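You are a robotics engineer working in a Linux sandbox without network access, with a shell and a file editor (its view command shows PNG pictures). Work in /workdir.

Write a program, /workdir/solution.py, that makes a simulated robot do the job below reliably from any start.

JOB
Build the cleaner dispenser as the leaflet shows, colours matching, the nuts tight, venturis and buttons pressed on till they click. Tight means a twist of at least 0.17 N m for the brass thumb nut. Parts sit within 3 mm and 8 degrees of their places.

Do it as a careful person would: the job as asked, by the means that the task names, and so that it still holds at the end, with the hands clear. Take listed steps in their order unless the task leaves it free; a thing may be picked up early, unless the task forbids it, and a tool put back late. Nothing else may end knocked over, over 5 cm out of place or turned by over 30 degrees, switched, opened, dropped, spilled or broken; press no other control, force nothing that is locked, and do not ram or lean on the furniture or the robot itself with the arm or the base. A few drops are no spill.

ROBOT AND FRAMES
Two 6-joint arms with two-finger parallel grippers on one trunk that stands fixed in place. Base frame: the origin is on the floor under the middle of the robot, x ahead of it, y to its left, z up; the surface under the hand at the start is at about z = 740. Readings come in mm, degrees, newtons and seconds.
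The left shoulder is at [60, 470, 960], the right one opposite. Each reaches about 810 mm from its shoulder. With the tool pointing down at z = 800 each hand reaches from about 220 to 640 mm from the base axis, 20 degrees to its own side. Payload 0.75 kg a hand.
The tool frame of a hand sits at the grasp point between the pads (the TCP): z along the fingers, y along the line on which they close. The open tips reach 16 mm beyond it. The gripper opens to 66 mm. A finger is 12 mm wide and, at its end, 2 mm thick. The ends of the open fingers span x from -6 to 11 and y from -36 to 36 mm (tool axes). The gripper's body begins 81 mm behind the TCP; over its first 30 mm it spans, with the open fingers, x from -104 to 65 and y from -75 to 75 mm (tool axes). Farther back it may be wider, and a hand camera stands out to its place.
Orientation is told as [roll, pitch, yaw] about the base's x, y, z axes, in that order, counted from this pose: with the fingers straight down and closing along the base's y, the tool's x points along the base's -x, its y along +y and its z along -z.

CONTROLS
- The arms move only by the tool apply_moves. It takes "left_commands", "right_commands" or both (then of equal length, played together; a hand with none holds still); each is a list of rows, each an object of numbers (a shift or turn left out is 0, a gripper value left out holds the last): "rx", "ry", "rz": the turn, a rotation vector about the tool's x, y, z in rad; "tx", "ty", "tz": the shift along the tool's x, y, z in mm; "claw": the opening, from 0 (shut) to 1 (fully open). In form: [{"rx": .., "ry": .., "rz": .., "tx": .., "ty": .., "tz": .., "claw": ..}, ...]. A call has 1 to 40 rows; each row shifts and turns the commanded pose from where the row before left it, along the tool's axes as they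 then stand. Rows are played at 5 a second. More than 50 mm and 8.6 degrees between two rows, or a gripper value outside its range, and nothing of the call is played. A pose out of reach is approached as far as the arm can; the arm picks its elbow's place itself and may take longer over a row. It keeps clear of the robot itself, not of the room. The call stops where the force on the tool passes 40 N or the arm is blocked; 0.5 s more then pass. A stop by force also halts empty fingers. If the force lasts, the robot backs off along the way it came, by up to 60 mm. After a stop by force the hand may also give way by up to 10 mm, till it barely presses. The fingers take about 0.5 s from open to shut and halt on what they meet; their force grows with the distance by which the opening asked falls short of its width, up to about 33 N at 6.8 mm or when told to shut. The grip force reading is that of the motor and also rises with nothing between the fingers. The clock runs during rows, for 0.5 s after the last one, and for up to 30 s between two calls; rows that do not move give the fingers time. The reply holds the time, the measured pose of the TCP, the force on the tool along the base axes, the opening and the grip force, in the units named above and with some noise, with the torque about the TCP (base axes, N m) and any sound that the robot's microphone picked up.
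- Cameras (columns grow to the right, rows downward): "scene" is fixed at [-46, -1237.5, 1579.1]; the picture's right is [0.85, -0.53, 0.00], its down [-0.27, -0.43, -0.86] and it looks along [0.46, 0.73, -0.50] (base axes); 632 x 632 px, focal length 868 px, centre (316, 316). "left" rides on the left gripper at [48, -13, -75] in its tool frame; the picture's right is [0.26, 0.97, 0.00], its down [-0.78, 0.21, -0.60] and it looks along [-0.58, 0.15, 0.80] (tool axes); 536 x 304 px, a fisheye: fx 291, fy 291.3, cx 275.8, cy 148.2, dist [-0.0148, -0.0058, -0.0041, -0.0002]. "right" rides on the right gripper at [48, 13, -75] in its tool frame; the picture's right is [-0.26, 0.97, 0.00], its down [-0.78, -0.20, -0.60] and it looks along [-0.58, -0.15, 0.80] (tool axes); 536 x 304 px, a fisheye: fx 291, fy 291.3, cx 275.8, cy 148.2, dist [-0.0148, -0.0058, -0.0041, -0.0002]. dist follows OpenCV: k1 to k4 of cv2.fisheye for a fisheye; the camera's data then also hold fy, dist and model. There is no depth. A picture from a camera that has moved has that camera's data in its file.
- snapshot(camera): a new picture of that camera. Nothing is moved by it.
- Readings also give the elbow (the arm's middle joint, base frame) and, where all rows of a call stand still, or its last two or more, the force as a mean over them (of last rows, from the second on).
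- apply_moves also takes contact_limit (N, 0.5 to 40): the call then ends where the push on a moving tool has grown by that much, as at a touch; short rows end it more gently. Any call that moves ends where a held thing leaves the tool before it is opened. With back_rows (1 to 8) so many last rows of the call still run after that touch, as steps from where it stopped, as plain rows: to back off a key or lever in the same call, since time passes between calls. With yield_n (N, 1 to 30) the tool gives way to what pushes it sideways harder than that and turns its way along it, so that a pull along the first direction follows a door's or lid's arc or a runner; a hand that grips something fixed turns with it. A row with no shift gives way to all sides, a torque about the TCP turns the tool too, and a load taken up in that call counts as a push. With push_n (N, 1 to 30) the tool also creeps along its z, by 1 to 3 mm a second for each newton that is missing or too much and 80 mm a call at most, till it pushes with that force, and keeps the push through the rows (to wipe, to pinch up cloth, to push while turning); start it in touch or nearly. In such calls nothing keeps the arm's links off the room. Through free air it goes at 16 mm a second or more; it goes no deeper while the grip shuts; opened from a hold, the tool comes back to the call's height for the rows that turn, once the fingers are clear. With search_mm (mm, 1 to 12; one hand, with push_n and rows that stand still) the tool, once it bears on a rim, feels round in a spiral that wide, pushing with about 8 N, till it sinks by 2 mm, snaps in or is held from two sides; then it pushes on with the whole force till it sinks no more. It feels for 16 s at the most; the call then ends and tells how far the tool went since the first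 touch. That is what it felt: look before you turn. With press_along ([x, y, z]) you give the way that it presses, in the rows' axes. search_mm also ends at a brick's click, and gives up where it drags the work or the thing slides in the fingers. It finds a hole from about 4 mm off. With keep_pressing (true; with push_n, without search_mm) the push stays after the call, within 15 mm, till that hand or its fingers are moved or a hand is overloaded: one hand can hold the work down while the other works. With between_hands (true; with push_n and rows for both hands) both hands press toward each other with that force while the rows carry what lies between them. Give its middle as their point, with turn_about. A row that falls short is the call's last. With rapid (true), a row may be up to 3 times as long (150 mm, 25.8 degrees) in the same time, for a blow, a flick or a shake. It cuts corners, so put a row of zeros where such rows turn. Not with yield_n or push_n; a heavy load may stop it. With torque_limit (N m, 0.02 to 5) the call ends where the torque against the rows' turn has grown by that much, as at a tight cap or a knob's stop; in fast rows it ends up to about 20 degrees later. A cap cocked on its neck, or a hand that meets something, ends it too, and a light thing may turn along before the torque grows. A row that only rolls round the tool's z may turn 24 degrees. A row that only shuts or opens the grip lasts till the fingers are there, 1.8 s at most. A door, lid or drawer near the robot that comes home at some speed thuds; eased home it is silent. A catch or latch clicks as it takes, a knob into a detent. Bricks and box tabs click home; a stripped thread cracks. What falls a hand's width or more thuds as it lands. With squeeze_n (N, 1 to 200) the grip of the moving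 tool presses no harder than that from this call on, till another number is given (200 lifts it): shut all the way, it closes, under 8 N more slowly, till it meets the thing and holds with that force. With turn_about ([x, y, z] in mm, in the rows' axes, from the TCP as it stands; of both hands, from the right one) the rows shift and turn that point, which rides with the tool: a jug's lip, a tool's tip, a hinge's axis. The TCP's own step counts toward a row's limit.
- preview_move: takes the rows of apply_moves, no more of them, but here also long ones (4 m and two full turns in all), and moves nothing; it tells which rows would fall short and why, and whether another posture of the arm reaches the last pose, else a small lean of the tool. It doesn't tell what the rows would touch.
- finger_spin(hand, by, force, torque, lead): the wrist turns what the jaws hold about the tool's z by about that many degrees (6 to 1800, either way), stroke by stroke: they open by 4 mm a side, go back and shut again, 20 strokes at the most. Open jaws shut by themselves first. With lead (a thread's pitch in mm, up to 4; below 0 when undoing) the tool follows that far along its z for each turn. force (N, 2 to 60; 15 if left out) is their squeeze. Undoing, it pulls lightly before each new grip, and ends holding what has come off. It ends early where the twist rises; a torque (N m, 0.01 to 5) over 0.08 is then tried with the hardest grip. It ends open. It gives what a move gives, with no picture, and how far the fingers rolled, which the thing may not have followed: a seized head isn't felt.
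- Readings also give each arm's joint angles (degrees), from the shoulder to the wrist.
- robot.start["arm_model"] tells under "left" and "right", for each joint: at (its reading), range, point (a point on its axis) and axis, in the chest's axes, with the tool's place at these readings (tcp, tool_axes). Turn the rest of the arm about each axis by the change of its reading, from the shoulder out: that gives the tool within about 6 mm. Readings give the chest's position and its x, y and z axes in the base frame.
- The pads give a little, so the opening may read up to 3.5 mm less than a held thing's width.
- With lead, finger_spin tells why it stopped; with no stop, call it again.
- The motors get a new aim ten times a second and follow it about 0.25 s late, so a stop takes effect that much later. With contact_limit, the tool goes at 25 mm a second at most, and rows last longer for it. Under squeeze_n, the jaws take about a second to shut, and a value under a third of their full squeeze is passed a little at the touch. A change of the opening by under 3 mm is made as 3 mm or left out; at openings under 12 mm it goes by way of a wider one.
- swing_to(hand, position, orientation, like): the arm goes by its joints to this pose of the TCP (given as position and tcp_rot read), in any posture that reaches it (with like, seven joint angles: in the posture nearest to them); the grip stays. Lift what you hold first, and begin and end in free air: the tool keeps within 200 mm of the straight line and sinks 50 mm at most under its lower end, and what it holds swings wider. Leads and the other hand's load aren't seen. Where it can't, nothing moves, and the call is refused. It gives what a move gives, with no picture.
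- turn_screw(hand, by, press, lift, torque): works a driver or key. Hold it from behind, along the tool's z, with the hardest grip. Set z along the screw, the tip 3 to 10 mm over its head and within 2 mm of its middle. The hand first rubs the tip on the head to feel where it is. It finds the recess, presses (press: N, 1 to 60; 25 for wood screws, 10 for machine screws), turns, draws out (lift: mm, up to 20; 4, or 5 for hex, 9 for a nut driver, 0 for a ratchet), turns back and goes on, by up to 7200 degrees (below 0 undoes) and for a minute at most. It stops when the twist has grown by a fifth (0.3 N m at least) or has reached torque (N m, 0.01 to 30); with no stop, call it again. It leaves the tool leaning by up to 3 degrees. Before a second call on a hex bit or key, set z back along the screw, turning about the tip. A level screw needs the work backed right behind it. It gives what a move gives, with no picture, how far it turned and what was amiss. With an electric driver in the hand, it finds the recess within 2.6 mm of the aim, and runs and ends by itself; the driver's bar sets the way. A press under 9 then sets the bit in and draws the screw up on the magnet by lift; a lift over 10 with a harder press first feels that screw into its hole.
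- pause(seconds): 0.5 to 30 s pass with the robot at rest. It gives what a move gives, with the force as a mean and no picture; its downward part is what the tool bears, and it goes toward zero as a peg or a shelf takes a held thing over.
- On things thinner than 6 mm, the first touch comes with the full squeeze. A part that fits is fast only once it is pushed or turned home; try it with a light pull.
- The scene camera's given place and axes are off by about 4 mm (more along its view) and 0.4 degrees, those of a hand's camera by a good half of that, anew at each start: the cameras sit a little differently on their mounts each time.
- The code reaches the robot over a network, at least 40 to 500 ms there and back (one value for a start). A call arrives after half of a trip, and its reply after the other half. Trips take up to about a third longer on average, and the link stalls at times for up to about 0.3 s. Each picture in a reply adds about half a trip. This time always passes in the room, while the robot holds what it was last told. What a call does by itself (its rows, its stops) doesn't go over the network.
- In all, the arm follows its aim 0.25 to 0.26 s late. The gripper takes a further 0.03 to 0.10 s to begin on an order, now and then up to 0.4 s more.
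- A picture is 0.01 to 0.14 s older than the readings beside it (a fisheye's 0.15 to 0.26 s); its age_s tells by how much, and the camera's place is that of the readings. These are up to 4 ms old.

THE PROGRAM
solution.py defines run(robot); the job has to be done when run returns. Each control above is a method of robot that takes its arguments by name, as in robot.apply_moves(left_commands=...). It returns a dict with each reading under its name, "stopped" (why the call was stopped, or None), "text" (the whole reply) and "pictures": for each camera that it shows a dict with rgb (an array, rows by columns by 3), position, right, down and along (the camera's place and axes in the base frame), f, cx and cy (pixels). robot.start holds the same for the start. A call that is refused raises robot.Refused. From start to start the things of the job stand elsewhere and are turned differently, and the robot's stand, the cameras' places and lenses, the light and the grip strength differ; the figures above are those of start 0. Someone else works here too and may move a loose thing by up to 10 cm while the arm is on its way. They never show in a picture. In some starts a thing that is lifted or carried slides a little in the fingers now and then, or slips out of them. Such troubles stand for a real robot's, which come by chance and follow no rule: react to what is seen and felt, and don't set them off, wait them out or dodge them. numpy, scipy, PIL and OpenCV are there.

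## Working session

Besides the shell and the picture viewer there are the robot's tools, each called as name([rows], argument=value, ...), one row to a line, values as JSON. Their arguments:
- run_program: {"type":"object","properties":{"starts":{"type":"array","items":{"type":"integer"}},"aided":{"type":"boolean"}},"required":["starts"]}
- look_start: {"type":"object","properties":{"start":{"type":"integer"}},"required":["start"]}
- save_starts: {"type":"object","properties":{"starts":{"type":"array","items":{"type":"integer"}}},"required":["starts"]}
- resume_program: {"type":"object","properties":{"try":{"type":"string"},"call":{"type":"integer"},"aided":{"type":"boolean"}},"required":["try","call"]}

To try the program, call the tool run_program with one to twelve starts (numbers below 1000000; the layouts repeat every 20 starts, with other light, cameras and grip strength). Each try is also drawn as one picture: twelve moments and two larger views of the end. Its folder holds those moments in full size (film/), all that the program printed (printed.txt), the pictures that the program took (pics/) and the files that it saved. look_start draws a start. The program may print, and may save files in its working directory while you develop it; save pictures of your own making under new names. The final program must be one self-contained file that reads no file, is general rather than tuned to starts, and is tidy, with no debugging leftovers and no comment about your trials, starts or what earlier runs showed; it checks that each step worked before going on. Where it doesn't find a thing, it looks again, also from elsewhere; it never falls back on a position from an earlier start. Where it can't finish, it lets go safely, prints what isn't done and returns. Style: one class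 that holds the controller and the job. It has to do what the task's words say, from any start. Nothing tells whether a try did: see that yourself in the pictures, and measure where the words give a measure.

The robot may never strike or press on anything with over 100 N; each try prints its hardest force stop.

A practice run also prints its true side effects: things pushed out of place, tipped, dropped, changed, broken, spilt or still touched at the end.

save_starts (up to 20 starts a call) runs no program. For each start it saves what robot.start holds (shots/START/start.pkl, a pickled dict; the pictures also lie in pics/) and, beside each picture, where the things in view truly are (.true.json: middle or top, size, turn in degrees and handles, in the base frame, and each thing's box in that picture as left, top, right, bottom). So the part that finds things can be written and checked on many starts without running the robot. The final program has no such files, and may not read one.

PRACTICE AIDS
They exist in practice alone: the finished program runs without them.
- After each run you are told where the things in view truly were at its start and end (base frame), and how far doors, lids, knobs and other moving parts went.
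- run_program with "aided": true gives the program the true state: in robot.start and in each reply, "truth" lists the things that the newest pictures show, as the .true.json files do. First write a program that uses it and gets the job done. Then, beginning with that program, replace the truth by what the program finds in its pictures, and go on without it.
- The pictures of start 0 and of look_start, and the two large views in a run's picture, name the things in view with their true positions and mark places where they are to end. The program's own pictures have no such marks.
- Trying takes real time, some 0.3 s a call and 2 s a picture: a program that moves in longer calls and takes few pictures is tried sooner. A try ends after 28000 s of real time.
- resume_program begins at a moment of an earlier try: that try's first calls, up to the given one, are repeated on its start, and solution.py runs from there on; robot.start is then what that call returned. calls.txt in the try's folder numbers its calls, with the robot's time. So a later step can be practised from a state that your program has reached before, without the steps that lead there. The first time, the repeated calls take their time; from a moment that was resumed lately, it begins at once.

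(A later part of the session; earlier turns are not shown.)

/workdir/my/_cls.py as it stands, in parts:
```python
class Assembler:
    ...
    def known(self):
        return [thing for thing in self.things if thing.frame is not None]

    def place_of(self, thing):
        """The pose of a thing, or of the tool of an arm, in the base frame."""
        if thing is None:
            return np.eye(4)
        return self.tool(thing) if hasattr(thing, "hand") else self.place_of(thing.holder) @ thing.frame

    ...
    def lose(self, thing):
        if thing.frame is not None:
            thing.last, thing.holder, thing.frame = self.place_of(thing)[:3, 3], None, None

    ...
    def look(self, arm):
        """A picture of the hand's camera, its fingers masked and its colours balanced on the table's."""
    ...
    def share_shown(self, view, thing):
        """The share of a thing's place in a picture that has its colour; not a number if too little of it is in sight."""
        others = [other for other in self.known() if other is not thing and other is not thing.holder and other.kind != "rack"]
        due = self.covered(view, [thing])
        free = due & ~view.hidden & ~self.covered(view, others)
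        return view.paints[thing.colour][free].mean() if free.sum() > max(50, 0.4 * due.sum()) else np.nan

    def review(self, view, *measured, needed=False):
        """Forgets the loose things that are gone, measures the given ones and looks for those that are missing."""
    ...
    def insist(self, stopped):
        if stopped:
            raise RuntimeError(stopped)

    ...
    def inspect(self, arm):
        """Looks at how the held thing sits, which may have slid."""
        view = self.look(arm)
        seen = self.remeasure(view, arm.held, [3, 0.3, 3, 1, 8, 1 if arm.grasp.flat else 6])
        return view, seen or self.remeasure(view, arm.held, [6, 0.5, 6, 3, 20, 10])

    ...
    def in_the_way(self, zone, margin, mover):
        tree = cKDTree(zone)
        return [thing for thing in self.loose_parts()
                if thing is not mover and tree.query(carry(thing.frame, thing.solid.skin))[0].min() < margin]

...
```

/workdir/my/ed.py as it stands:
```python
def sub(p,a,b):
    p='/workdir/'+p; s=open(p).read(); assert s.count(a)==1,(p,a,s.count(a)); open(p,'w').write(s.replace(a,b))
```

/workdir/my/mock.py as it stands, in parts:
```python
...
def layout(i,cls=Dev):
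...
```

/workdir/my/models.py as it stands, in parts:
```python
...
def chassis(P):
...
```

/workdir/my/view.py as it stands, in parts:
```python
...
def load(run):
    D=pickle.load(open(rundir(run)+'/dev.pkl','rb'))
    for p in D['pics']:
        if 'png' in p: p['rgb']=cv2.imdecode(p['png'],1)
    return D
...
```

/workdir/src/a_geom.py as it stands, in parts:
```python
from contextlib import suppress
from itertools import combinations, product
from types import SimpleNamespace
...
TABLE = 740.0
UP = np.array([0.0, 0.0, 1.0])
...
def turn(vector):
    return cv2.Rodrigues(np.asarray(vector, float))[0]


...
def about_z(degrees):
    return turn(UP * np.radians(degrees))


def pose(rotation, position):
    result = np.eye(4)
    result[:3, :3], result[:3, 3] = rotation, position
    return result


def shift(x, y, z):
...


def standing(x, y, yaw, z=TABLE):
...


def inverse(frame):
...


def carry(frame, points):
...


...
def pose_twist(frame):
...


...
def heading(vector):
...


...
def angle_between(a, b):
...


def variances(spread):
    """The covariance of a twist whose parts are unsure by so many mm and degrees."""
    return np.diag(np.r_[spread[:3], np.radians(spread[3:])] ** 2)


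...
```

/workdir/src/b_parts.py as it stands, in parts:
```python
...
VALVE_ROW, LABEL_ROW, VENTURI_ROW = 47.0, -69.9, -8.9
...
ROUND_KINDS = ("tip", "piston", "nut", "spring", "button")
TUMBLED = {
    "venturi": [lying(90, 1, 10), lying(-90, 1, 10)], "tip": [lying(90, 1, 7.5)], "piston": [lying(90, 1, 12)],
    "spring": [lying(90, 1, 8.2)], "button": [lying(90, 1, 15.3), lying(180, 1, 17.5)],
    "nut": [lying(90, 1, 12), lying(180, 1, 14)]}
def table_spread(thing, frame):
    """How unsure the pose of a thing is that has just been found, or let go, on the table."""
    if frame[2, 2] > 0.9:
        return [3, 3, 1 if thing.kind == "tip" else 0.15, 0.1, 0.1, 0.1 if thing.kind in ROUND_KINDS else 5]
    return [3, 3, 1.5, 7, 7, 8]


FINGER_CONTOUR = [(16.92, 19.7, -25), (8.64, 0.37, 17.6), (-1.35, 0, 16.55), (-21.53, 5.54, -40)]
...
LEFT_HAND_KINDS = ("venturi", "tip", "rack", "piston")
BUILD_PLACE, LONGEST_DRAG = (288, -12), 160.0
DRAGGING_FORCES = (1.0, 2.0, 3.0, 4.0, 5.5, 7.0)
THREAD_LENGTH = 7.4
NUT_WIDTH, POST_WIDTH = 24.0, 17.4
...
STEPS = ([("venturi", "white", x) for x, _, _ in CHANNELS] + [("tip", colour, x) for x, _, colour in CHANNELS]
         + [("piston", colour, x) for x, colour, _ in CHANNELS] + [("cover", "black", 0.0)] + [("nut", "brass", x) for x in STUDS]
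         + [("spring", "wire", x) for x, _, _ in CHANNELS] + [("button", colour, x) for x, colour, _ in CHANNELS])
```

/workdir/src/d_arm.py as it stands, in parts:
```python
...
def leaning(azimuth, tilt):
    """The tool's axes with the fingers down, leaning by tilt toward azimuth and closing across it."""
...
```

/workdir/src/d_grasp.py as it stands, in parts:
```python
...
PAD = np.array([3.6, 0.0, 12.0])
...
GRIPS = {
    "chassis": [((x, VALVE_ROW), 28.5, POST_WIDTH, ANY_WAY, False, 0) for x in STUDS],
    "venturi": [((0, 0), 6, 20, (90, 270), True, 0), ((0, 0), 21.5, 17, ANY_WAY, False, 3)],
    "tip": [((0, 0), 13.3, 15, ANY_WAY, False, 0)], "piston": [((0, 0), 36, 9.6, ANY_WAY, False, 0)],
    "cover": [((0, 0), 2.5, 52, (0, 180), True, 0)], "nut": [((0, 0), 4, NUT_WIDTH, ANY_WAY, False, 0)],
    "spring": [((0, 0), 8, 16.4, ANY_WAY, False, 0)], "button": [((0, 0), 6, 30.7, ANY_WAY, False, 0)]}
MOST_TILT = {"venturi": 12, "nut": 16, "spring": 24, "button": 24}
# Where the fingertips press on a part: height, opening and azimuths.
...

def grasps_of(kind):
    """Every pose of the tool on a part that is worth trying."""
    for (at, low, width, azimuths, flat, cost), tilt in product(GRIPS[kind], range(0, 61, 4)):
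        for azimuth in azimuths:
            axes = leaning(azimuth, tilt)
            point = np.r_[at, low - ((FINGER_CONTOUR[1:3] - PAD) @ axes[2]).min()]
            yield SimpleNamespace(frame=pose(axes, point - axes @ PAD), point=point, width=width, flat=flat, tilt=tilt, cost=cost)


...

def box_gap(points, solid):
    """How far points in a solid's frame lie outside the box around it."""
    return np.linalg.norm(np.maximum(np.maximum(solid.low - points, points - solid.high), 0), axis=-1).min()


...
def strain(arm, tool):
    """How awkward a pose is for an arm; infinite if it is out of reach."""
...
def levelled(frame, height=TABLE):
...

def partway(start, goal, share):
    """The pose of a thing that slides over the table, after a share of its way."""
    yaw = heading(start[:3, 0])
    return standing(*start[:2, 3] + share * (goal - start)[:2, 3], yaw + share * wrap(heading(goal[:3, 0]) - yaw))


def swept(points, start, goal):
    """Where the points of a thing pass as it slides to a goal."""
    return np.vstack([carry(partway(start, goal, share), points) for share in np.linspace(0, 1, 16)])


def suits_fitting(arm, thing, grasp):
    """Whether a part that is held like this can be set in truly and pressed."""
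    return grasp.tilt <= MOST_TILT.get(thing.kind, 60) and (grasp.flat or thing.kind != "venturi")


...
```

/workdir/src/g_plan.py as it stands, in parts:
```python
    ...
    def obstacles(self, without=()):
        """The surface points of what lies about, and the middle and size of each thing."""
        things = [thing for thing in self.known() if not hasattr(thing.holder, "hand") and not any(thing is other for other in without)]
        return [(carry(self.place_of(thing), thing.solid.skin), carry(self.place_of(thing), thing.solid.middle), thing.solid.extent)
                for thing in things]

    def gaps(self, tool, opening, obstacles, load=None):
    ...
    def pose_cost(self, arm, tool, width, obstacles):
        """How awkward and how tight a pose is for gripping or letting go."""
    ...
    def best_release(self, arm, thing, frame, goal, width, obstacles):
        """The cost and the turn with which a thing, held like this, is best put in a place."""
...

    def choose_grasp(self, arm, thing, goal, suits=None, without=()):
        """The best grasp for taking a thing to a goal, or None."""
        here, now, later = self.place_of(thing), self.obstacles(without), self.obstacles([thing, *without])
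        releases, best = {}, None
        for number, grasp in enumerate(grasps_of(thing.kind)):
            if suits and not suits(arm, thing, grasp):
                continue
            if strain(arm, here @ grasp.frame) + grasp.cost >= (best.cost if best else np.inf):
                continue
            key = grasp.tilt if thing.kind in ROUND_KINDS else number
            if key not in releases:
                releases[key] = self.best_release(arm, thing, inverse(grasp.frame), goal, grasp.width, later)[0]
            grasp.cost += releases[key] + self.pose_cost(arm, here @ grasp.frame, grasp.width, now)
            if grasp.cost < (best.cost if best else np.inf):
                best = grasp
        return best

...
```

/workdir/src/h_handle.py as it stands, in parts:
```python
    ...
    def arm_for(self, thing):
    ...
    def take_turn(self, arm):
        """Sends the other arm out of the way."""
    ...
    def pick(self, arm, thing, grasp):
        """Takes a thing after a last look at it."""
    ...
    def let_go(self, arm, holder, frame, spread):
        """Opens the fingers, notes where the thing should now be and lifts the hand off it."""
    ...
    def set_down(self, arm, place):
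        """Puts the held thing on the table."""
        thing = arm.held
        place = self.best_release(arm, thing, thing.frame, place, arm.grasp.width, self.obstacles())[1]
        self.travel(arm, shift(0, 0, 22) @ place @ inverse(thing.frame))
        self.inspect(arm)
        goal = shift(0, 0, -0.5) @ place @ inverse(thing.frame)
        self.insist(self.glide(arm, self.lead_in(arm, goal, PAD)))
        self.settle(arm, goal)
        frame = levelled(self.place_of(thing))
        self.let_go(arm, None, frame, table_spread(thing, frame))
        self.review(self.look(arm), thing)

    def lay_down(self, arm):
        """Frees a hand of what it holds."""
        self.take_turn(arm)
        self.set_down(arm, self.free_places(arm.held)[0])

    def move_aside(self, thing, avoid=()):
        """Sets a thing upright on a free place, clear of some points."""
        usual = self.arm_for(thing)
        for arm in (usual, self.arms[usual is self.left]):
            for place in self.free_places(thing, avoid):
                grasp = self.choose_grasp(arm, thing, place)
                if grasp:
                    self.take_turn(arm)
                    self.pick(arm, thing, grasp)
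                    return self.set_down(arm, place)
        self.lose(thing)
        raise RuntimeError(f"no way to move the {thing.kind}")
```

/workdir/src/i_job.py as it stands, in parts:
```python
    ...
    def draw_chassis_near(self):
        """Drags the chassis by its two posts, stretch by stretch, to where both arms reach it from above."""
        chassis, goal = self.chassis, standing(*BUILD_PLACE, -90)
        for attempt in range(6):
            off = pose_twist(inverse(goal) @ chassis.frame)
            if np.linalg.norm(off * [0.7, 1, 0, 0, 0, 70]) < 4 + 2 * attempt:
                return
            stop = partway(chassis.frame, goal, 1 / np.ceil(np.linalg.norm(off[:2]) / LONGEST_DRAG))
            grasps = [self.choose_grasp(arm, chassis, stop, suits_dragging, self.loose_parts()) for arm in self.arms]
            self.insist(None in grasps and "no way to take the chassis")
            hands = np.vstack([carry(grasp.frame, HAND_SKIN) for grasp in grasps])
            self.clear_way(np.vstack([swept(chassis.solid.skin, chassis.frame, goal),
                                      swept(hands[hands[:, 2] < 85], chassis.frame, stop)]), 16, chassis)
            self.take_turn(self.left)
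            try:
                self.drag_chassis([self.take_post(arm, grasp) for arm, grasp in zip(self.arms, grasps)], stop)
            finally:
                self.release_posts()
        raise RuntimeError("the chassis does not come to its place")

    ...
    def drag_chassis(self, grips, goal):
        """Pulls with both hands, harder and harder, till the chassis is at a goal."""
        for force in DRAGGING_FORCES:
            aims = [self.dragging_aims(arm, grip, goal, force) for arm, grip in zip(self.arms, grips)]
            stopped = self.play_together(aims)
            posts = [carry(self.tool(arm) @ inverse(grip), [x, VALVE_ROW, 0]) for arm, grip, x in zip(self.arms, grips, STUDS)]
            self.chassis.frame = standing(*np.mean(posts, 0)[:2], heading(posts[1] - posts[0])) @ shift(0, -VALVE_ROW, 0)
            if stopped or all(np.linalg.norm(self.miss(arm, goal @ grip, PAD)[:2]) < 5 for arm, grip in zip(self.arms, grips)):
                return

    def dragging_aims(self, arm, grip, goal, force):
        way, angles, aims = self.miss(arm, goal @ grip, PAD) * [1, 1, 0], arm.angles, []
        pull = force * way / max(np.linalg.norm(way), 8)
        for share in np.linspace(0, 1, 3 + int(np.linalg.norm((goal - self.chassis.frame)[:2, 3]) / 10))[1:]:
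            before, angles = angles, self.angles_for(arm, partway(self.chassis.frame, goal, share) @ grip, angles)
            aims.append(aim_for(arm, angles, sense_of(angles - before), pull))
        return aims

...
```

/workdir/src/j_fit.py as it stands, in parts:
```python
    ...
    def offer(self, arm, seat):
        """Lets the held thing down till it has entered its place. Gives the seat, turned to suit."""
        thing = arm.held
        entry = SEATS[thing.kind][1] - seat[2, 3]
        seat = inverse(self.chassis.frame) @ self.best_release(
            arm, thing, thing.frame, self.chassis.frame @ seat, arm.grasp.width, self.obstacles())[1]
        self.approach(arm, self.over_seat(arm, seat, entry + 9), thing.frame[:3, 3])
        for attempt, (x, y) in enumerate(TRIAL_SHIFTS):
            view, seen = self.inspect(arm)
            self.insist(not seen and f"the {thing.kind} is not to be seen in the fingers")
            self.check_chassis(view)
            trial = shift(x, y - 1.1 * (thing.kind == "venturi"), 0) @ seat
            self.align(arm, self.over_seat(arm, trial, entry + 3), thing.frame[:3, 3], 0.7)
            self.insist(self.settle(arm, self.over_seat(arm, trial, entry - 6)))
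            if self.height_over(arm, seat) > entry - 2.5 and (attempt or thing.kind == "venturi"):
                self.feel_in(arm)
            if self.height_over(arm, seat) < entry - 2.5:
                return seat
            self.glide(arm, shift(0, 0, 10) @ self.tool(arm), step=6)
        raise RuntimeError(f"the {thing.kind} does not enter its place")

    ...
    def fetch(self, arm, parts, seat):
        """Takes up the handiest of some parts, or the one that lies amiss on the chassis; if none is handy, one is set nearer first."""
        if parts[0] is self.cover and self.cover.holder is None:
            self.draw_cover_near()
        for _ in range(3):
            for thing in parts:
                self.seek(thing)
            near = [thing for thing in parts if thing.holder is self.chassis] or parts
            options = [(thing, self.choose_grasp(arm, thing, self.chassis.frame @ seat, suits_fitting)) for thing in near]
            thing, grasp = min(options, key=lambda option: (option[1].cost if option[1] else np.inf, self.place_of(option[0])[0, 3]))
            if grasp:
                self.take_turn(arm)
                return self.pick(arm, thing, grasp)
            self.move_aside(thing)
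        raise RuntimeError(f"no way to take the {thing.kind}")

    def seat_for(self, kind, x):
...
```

View /workdir/my/a.png

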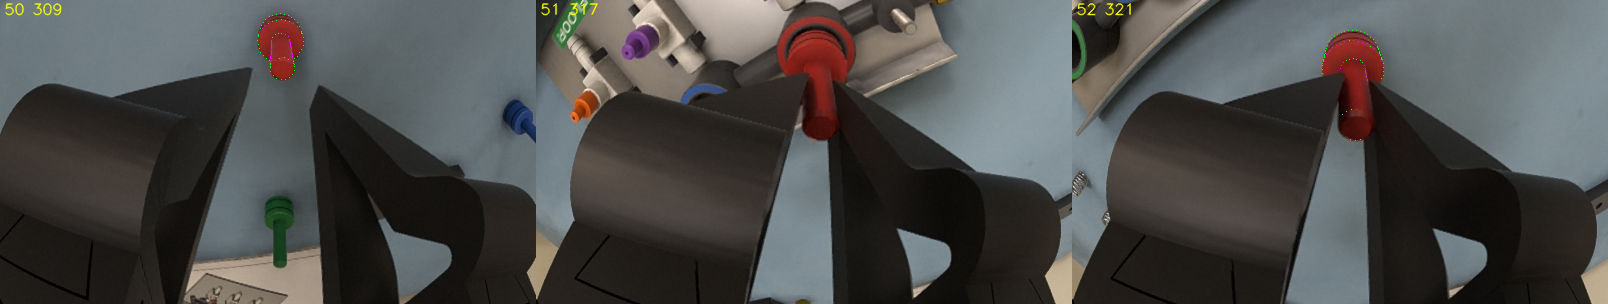

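```bash
cd /workdir; for s in 100 111; do echo "== $s"; grep -E "\] drag |dragged|  found|pulled|apply_moves" runs/047_start$s/log.txt | cut -c1-190; done; python3 - <<'E'
import sys; sys.path.insert(0,'my')
from ed import sub
sub('src/j_fit.py','''            view, seen = self.inspect(arm)
            self.insist(not seen and f"the {thing.kind} is not to be seen in the fingers")
''','''            view, seen = self.inspect(arm)
            self.insist(not seen and not self.share_shown(view, thing) > 0.85 and f"the {thing.kind} is not to be seen in the fingers")
''')
E
```

```text
== 100
[10 18s]   found [552.2, -102.6, 740.0, -80.2, 0.0]
[110 182s] drag [32, 16] [562.6, -97.8, 740.0, -78.8, 0.0] -> [425.2, -54.9, 740.0, -84.4, 0.0]
[111 188s]     pulled [([463.5, 61.0, 773.3], 17.6, [8.4, -5.8, -5.7]), ([482.4, -164.3, 768.9], 17.6, [9.3, 3.4, -8.9])]
[112 190s]     pulled [([462.6, 61.4, 773.4], 17.6, [4.3, -1.3, -7.3]), ([481.9, -163.8, 769.0], 17.6, [-4.3, -5.4, -0.7])]
[113 193s]     pulled [([462.4, 61.5, 773.4], 17.6, [2.7, 2.2, -0.8]), ([482.4, -163.4, 768.8], 17.6, [-7.5, -8.8, 0.2])]
[114 196s]     pulled [([462.3, 61.6, 773.4], 17.6, [-0.1, 4.6, 0.5]), ([482.7, -163.3, 768.8], 17.6, [-5.8, -8.0, 0.9])]
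[115 198s]     pulled [([462.5, 61.6, 773.3], 17.6, [2.3, 5.7, -0.5]), ([483.6, -163.2, 768.9], 17.6, [-7.9, -12.0, 2.0])]
[116 201s]     pulled [([462.4, 61.5, 773.4], 17.6, [2.7, 6.4, 0.0]), ([483.6, -163.3, 768.9], 17.6, [-7.2, -15.2, 2.0])]
[116 201s]   dragged [424.1, -54.8, 740.0, -84.9, 0.0]
[127 220s]   found [426.1, -50.0, 740.0, -84.9, 0.0]
[143 243s] drag [12, 12] [426.6, -50.3, 740.0, -84.8, 0.0] -> [288.0, -12.0, 740.0, -90.0, 0.0]
[144 248s]     pulled [([338.4, 98.6, 772.9], 17.6, [8.1, -5.6, -6.6]), ([331.6, -124.3, 769.2], 17.6, [4.4, 3.9, -5.3])]
[145 251s]     pulled [([337.8, 99.2, 772.8], 17.6, [6.4, -2.8, -7.1]), ([332.2, -123.7, 769.4], 17.6, [-6.3, -4.0, -0.9])]
[146 254s]     pulled [([337.5, 98.5, 772.7], 17.6, [3.8, 0.9, -1.5]), ([333.9, -124.6, 769.1], 17.6, [-8.7, -6.1, 0.3])]
[146 254s]   dragged [287.2, -12.5, 740.0, -90.9, 0.0]
[157 273s]   found [290.1, -12.8, 740.0, -91.3, 0.0]
== 111
[8 16s]   found [537.1, -2.9, 740.0, -111.9, 0.0]
[66 134s] drag [32, 12] [546.8, 0.3, 740.0, -110.5, 0.0] -> [417.4, -5.8, 740.0, -100.2, 0.0]
[67 139s]     pulled [([486.3, 97.7, 773.8], 17.5, [8.9, -4.2, -7.0]), ([446.0, -126.2, 771.0], 17.6, [7.8, 3.6, -7.6])]
[68 141s]     pulled [([485.4, 97.4, 773.8], 17.5, [1.3, 2.7, -0.1]), ([445.3, -126.0, 771.2], 17.6, [-0.2, -3.2, -5.2])]
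[68 141s]   dragged [416.9, -5.8, 740.0, -100.2, 0.0]
[79 163s]   found [423.5, -5.9, 740.0, -100.8, 0.0]
[95 189s] drag [12, 12] [423.9, -5.8, 740.0, -100.8, 0.0] -> [288.0, -12.0, 740.0, -90.0, 0.0]
[96 194s]     pulled [([341.3, 102.1, 772.7], 17.3, [7.2, -3.1, -7.1]), ([333.9, -125.3, 771.3], 17.6, [5.6, 3.9, -1.6])]
[97 197s]     pulled [([339.4, 102.3, 772.6], 17.5, [8.1, -2.2, -5.7]), ([334.0, -124.9, 771.3], 17.6, [-7.9, -9.1, 3.6])]
[98 200s]     pulled [([339.1, 102.3, 772.5], 17.3, [5.2, 5.1, -0.3]), ([334.5, -125.0, 771.3], 17.6, [-5.3, -6.6, 0.1])]
[99 202s]     pulled [([338.3, 102.3, 772.7], 17.5, [3.1, 8.8, -0.9]), ([334.6, -124.9, 771.3], 17.6, [-1.6, -4.5, 0.4])]
[100 205s]     pulled [([338.2, 102.3, 772.7], 17.5, [0.4, 12.7, 2.4]), ([334.8, -124.8, 771.3], 17.6, [-1.3, -5.7, 3.1])]
[101 208s]     pulled [([338.2, 102.1, 772.7], 17.5, [5.3, 12.6, 2.3]), ([334.8, -124.8, 771.2], 17.6, [-1.6, -6.2, 3.5])]
[101 208s]   dragged [287.6, -10.8, 740.0, -90.8, 0.0]
[112 229s]   found [294.4, -9.0, 740.0, -91.1, 0.0]
```

```bash
cd /workdir; python3 - <<'E'
import sys; sys.path.insert(0,'my')
from ed import sub
s=open('src/i_job.py').read()
a=s.index('            if stopped or all('); b=s.index('        for share in np.linspace(0, 1, 3')
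s=s[:a]+'''            if stopped or slide_between(self.chassis.frame, goal) < 4:
                return

    def dragging_aims(self, arm, grip, goal, force):
        way, angles, aims = ((goal - self.chassis.frame) @ grip)[:3, 3], arm.angles, []
        pull = force * way / max(np.linalg.norm(way), 8)
'''+s[b:]
s=s.replace('''            off = pose_twist(inverse(goal) @ chassis.frame)
            if np.linalg.norm(off * [0.7, 1, 0, 0, 0, 70]) < 4 + 2 * attempt:
                return
            stop = partway(chassis.frame, goal, 1 / np.ceil(np.linalg.norm(off[:2]) / LONGEST_DRAG))
''','''            way = slide_between(chassis.frame, goal)
            if way < 5 + 2 * attempt:
                return
            stop = partway(chassis.frame, goal, 1 / np.ceil(way / LONGEST_DRAG))
''').replace("3 + int(np.linalg.norm((goal - self.chassis.frame)[:2, 3]) / 10)","3 + int(slide_between(self.chassis.frame, goal) / 10)")
open('src/i_job.py','w').write(s)
sub('src/d_grasp.py','def swept(points','''def slide_between(start, goal):
    """How far a thing has to slide, its turn counted in."""
    return float(np.linalg.norm(pose_twist(inverse(goal) @ start) * [1, 1, 0, 0, 0, 70]))


def swept(points''')
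sub('src/b_parts.py','(1.0, 2.0, 3.0, 4.0, 5.5, 7.0)','(1.0, 2.5, 4.0)')
sub('src/b_parts.py','LONGEST_DRAG = (288, -12), 160.0','LONGEST_DRAG = (286, -12), 165.0')
E
python3 - <<'E'
import json,glob
f=sorted(glob.glob('/workdir/shots/0/pics/*true.json')+glob.glob('/workdir/shots/0/*true.json'))
print(f); t=json.load(open(f[-1])); print(json.dumps(t)[:900])
E
ls runs/044_start100 runs/044_start100/pics | head -30
```

```text
['/workdir/shots/0/pics/000_left.true.json', '/workdir/shots/0/pics/000_right.true.json', '/workdir/shots/0/pics/000_scene.true.json']
{"time_s": 0.0, "things": [{"name": "dispenser chassis", "centre": [560.0, -93.0, 771.0], "size": [286.0, 170.0, 63.0], "yaw": -79.0, "tilt": 0, "foot_top_z": [740.0, 803.0], "box": [186, 299, 360, 413]}, {"name": "red piston", "centre": [632.0, 95.0, 770.0], "size": [24.0, 24.0, 60.0], "yaw": 80.0, "tilt": 0, "foot_top_z": [740.0, 800.0], "box": [246, 277, 259, 308]}, {"name": "yellow metering tip", "centre": [676.0, 148.0, 758.0], "size": [15.0, 15.0, 31.0], "yaw": 89.0, "tilt": 0, "foot_top_z": [743.0, 774.0], "box": [256, 273, 263, 284]}, {"name": "return spring", "centre": [371.0, -312.0, 751.0], "size": [17.0, 16.0, 22.0], "yaw": 88.0, "tilt": 0, "foot_top_z": [740.0, 761.0], "box": [222, 451, 234, 469]}, {"name": "blue piston", "centre": [520.0, 115.0, 770.0], "size": [24.0, 24.0, 60.0], "yaw": 84.0, "tilt": 0, "foot_top_z": [740.0, 800.0], "box": [189, 287, 203, 319]}, {"name": "
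runs/044_start100:
calls.txt
ck_calibrate_left.pkl
ck_calibrate_right.pkl
ck_draw_chassis_near.pkl
ck_get_ready.pkl
ck_install_cover_black_0.0.pkl
ck_install_nut_brass_-110.0.pkl
ck_install_piston_blue_0.0.pkl
ck_install_piston_green_68.0.pkl
ck_install_piston_red_-68.0.pkl
ck_install_tip_orange_68.0.pkl
ck_install_tip_purple_0.0.pkl
ck_install_tip_yellow_-68.0.pkl
ck_install_venturi_white_-68.0.pkl
ck_install_venturi_white_0.0.pkl
ck_install_venturi_white_68.0.pkl
ck_retire_left.pkl
ck_retire_right.pkl
dev.pkl
film
film.png
log.txt
pics
printed.txt
solution.py

runs/044_start100/pics:
000_left.json
000_left.png
```

```bash
cd /workdir; python3 - <<'E'
import sys; sys.path.insert(0,'my')
from ed import sub
sub('src/a_geom.py','''def variances(spread):''','''def is_upright(frame):
    return frame[2, 2] > 0.9


def variances(spread):''')
sub('src/b_parts.py','''    if frame[2, 2] > 0.9:
        return [3, 3, 1 if thing.kind == "tip" else 0.15,''','''    if is_upright(frame):
        return [3, 3, 1.5 if thing.kind == "tip" else 0.15,''')
sub('src/d_grasp.py','''MOST_TILT = ''','''# Where they close across a part that has tumbled: height on its axis, and width.
CROSS_GRIPS = {"venturi": (28.5, 17), "tip": (17, 15), "piston": (10, 24), "nut": (8.8, NUT_WIDTH), "spring": (11, 16.4), "button": (9, 30.7)}
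ROLL = 80.0
MOST_TILT = ''')
sub('src/d_grasp.py','''def grasps_of(kind):
    """Every pose of the tool on a part that is worth trying."""
    for (at, low, width, azimuths, flat, cost), tilt in product(GRIPS[kind], range(0, 61, 4)):
        for azimuth in azimuths:
            axes = leaning(azimuth, tilt)
            point = np.r_[at, low - ((FINGER_CONTOUR[1:3] - PAD) @ axes[2]).min()]
            yield SimpleNamespace(frame=pose(axes, point - axes @ PAD), point=point, width=width, flat=flat, tilt=tilt, cost=cost)
''','''def overhang(axes):
    """How far the fingertips reach below the pads' middle."""
    return -((FINGER_CONTOUR[1:3] - PAD) @ axes[2]).min()


def upright_grasps(kind):
    for (at, low, width, azimuths, flat, cost), tilt in product(GRIPS[kind], range(0, 61, 4)):
        for azimuth in azimuths:
            axes = leaning(azimuth, tilt)
            point = np.r_[at, low + overhang(axes)]
            yield SimpleNamespace(frame=pose(axes, point - axes @ PAD), point=point, width=width, flat=flat, tilt=tilt, cost=cost)


def cross_grasps(kind, frame):
    height, width = CROSS_GRIPS[kind]
    azimuths = heading(frame[:3, 2]) + np.arange(0, 360, 180 if abs(frame[2, 2]) < 0.7 else 30)
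    for azimuth, lean in product(azimuths, range(-44, 49, 4)):
        axes, point = leaning(azimuth, lean), carry(frame, height * UP)
        point[2] = max(point[2], TABLE + 2 + overhang(axes))
        tool = inverse(frame) @ pose(axes, point - axes @ PAD)
        yield SimpleNamespace(frame=tool, point=height * UP, width=width, flat=False, tilt=round(heading(-tool[2, [2, 0]])), cost=0)


def grasps_of(kind, frame):
    """Every pose of the tool on a part, in the part's frame, that is worth trying."""
    return upright_grasps(kind) if is_upright(frame) else cross_grasps(kind, frame)
''')
sub('src/d_grasp.py','return grasp.tilt <= MOST_TILT','return abs(grasp.tilt) <= MOST_TILT')
sub('src/d_grasp.py','''def partway(''','''def resting(solid, axes, point, over):
    """The pose of a solid, turned like this, that touches the table with one of its points over a spot."""
    return pose(axes, np.r_[over[:2] - (axes @ point)[:2], TABLE - (solid.skin @ axes[2]).min()])


def partway(''')
s=open('src/g_plan.py').read()
a=s.index('    def choose_grasp')
s=s[:a]+'''    def choose_grasp(self, arm, thing, goal, suits=None, without=(), here=None):
        """The best grasp for taking a thing to a goal, or None."""
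        here = self.place_of(thing) if here is None else here
        later = self.obstacles([thing, *without])
        now, releases, best = later + [obstacle(thing.solid, here)], {}, None
        for number, grasp in enumerate(grasps_of(thing.kind, here)):
            if suits and not suits(arm, thing, grasp):
                continue
            if strain(arm, here @ grasp.frame) + grasp.cost >= (best.cost if best else np.inf):
                continue
            key = grasp.tilt if thing.kind in ROUND_KINDS else number
            if key not in releases:
                releases[key] = self.best_release(arm, thing, inverse(grasp.frame), goal, grasp.width, later)[0]
            grasp.cost += releases[key] + self.pose_cost(arm, here @ grasp.frame, grasp.width, now)
            if grasp.cost < (best.cost if best else np.inf):
                best = grasp
        return best

    def choose_roll(self, arm, thing, here):
        """The best grasp for rolling a tumbled part toward upright where it lies, with the pose that it ends in; or None."""
        later = self.obstacles([thing])
        now, best = later + [obstacle(thing.solid, here)], None
        for grasp in cross_grasps(thing.kind, here):
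            axes = turn((here @ grasp.frame)[:3, 1] * np.radians(ROLL) * np.sign(grasp.tilt)) @ here[:3, :3]
            grasp.end = resting(thing.solid, axes, grasp.point, carry(here, grasp.point))
            grasp.cost = self.pose_cost(arm, grasp.end @ grasp.frame, grasp.width, later)
            if grasp.cost < np.inf and grasp.end[2, 2] > here[2, 2] + 0.5:
                grasp.cost += self.pose_cost(arm, here @ grasp.frame, grasp.width, now)
                if grasp.cost < (best.cost if best else np.inf):
                    best = grasp
        return best

    def free_places(self, thing, rest, avoid=()):
        """Handy poses on the table for a thing that rests like this, clear of the others and of some points; the best first."""
        turns = [about_z(-90)] if is_upright(rest) else [about_z(degrees) @ rest[:3, :3] for degrees in range(0, 360, 30)]
        poses = [resting(thing.solid, axes, thing.solid.middle, np.zeros(2)) for axes in turns]
        outline = np.vstack([carry(frame, thing.solid.skin) for frame in poses])[::7 * len(poses), :2]
        points = np.vstack([points for points, _, _ in self.obstacles([thing])] + [np.reshape(avoid, (-1, 3))])
        spots = np.mgrid[290:640:15, -600:420:15].reshape(2, -1).T
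        room = cKDTree(points[:, :2]).query(spots[:, None] + outline, distance_upper_bound=60)[0].min(1)
        away = np.linalg.norm(spots - self.arm_for(thing).shoulder[:2], axis=1)
        cost = np.linalg.norm(spots - self.place_of(thing)[:2, 3], axis=1) / 6 - np.minimum(room, 45)
        cost[(room < 18) | (away < 380) | (away > REACH - 20)] = np.inf
        while cost.min() < np.inf:
            spot = spots[cost.argmin()]
            cost[np.linalg.norm(spots - spot, axis=1) < 40] = np.inf
            yield from (shift(*spot, 0) @ frame for frame in poses)
'''
s=s.replace('''        things = [thing for thing in self.known() if not hasattr(thing.holder, "hand") and not any(thing is other for other in without)]
        return [(carry(self.place_of(thing), thing.solid.skin), carry(self.place_of(thing), thing.solid.middle), thing.solid.extent)
                for thing in things]
''','''        return [obstacle(thing.solid, self.place_of(thing)) for thing in self.known()
                if not hasattr(thing.holder, "hand") and not any(thing is other for other in without)]
''').replace('''        """The surface points of what lies about, and the middle and size of each thing."""
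''','')
open('src/g_plan.py','w').write(s)
sub('src/d_grasp.py','def box_gap(','''def obstacle(solid, frame):
    """A solid's surface points, its middle and its size."""
    return carry(frame, solid.skin), carry(frame, solid.middle), solid.extent


def box_gap(''')
s=open('src/h_handle.py').read()
a=s.index('        frame = levelled(self.place_of(thing))')
s=s[:a]+'''        frame = levelled(self.place_of(thing))
        self.let_go(arm, None, frame, table_spread(thing, frame))
        if place[2, 2] < 0.999:
            self.lose(thing)
        else:
            self.review(self.look(arm), thing)

    def lay_down(self, arm):
        """Frees a hand of what it holds."""
        thing, obstacles = arm.held, self.obstacles()
        self.take_turn(arm)
        for rest in (np.eye(4), self.place_of(thing)):
            for place in self.free_places(thing, rest):
                if self.best_release(arm, thing, thing.frame, place, arm.grasp.width, obstacles)[0] < np.inf:
                    return self.set_down(arm, place)
        raise RuntimeError(f"no place for the {thing.kind}")

    def shift_part(self, arm, thing, grasp, place):
        self.take_turn(arm)
        self.pick(arm, thing, grasp)
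        self.set_down(arm, place)

    def move_aside(self, thing, avoid=(), handy=lambda place: True):
        """Sets a thing on a free place, clear of some points; if it is hemmed in, its nearest neighbour instead."""
        here, usual = self.place_of(thing), self.arm_for(thing)
        for arm in (usual, self.arms[usual is self.left]):
            for place in islice(filter(handy, self.free_places(thing, here, avoid)), 15):
                grasp = self.choose_grasp(arm, thing, place)
                if grasp:
                    return self.shift_part(arm, thing, grasp, place)
        raise RuntimeError(f"no way to move the {thing.kind}")

    def make_handy(self, thing, goal):
        """Brings a part that can't be taken to its goal as it lies one step nearer to that."""
        arm, here = self.arm_for(thing), self.place_of(thing)
        if is_upright(here):
            return self.move_aside(thing)
        if thing.kind == "tip":
            return self.move_aside(thing, handy=lambda place: self.choose_grasp(arm, thing, goal, suits_fitting, here=place))
        grasp = self.choose_roll(arm, thing, here)
        if grasp:
            return self.shift_part(arm, thing, grasp, grasp.end)
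        self.move_aside(thing, handy=lambda place: self.choose_roll(arm, thing, place))
'''
open('src/h_handle.py','w').write(s)
sub('src/a_geom.py','import combinations, product','import combinations, islice, product')
sub('src/j_fit.py','''            self.move_aside(thing)
''','''            self.make_handy(thing, self.chassis.frame @ seat)
''')
sub('src/j_fit.py','''        for _ in range(3):
            for thing in parts:''','''        for _ in range(7):
            for thing in parts:''')
E
cat > my/t56.py <<'E'
# planner: tumbled parts, random places and directions
from mock import *
rng=np.random.default_rng(int(sys.argv[1]) if len(sys.argv)>1 else 0)
goal=standing(*BUILD_PLACE,-90)
for n in range(24):
    J=layout(n%20)
    for t in J.in_the_way(swept(J.chassis.solid.skin,J.chassis.frame,goal),16,J.chassis): t.frame=None
    J.chassis.frame=goal
    kind=list(TUMBLED)[n%6]; order=[k for k,_,_ in STEPS]
    for t in J.known():
        if t.kind in order and order.index(t.kind)<order.index(kind): t.frame=None
    t=[t for t in J.things if t.kind==kind][0]; arm=J.arm_for(t); rest=TUMBLED[kind][(n//6)%len(TUMBLED[kind])]
    t.frame=None
    while True:
        F=standing(rng.uniform(300,680),arm.side*rng.uniform(0,400),rng.uniform(0,360))@rest
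        if cKDTree(np.vstack([o[0] for o in J.obstacles()])).query(carry(F,t.solid.skin))[0].min()>4: break
    t.frame=F; seat=goal@(shift(0,VENTURI_ROW,29) if kind=='tip' else J.seat_for(kind,110 if kind=='nut' else 0)); out=[]; t0=time.time()
    def shift_part(a,th,g,place):
        out.append(f"{a.hand[0]} tilt{g.tilt} lean{angle_between((th.frame@g.frame)[:3,2],-UP):.0f} c{g.cost:.0f} ->{place[:2,3].round()} z{place[2,2]:.2f}")
        z=place[2,2]
        if z>.9: th.frame=levelled(place)
        elif z<-.9: th.frame=place
        else: th.frame=standing(*place[:2,3],heading(place[:3,2])+(180 if rest[0,2]<-.5 else 0))@(rest if abs(rest[2,2])<.5 else TUMBLED[kind][0])
    J.shift_part=shift_part
    try:
        for k in range(7):
            g=J.choose_grasp(arm,t,seat,suits_fitting)
            if g: out.append(f'FIT {g.tilt}'); break
            J.make_handy(t,seat)
    except RuntimeError as e: out.append(str(e))
    print(n,kind,F[:2,3].round(),round(F[2,2]),' | '.join(out),f'{time.time()-t0:.1f}s',flush=True)
E
cd my; python3 t56.py
```

```text
0 venturi [306. 325.] 0 no way to move the venturi 5.5s
1 tip [531. 292.] 0 l tilt-94 lean4 c8 ->[526. 311.] z0.00 | FIT -46 0.3s
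2 piston [626.  13.] 0 no way to move the piston 6.7s
3 spring [ 367. -345.] 0 no way to move the spring 11.0s
4 button [ 414. -169.] 0 no way to move the button 10.6s
5 nut [ 347. -268.] 0 no way to move the nut 8.9s
6 venturi [574. 210.] 0 no way to move the venturi 2.6s
7 tip [485. 356.] 0 FIT 54 0.0s
8 piston [436. 229.] 0 no way to move the piston 7.3s
9 spring [ 526. -135.] 0 no way to move the spring 9.9s
10 button [638. -91.] -1 no way to move the button 40.7s
11 nut [ 332. -333.] -1 no way to move the nut 34.9s
12 venturi [391. 351.] 0 no way to move the venturi 4.2s
13 tip [428.  60.] 0 l tilt-94 lean4 c9 ->[451.  70.] z0.00 | FIT -54 0.3s
14 piston [603.  92.] 0 no way to move the piston 7.7s
15 spring [454. -79.] 0 no way to move the spring 9.3s
16 button [ 521. -119.] 0 no way to move the button 9.6s
17 nut [ 376. -377.] 0 no way to move the nut 9.6s
18 venturi [340. 252.] 0 no way to move the venturi 3.4s
19 tip [467. 382.] 0 l tilt-94 lean4 c8 ->[478. 388.] z0.00 | FIT -46 0.2s
20 piston [462. 248.] 0 no way to move the piston 8.9s
21 spring [ 661. -184.] 0 no way to move the spring 11.0s
22 button [ 489. -212.] -1 no way to move the button 42.2s
23 nut [ 458. -294.] -1 no way to move the nut 37.0s
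```

```bash
cd /workdir && wc -l src/* && ls my | head -120
```

```text
   102 src/a_geom.py
   143 src/b_parts.py
   362 src/c_vision.py
   165 src/d_arm.py
   130 src/d_grasp.py
   140 src/e_core.py
   292 src/f_sense.py
    77 src/g_plan.py
   175 src/h_handle.py
   125 src/i_job.py
   162 src/j_fit.py
    50 src/k_nut.py
    25 src/l_build.py
  1948 total
__pycache__
_cls.py
a.png
b.png
ba.py
bench.py
build.py
cam.py
cases.pkl
ch.pkl
ch1.0.pkl
ch1.6.pkl
ch2.2.pkl
dev.py
ed.py
lg.sh
lib.py
masks.pkl
mock.py
models.py
rep.py
scene_0.png
scene_12.png
scene_18.png
scene_6.png
sheet.py
slides.py
st.py
t1.py
t10.py
t11.py
t12.py
t13.py
t14.py
t15.py
t16.py
t17.py
t18.py
t19.py
t2.py
t20.py
t21.py
t22.py
t23.py
t3.py
t30.py
t31.py
t32.py
t33.py
t4.py
t40.py
t41.py
t42.py
t4b.py
t5.py
t50.py
t51.py
t52.py
t53.py
t54.py
t55.py
t56.py
t6.py
t7.py
t8.py
t9.py
truth.py
v.py
view.py
whole.py
```

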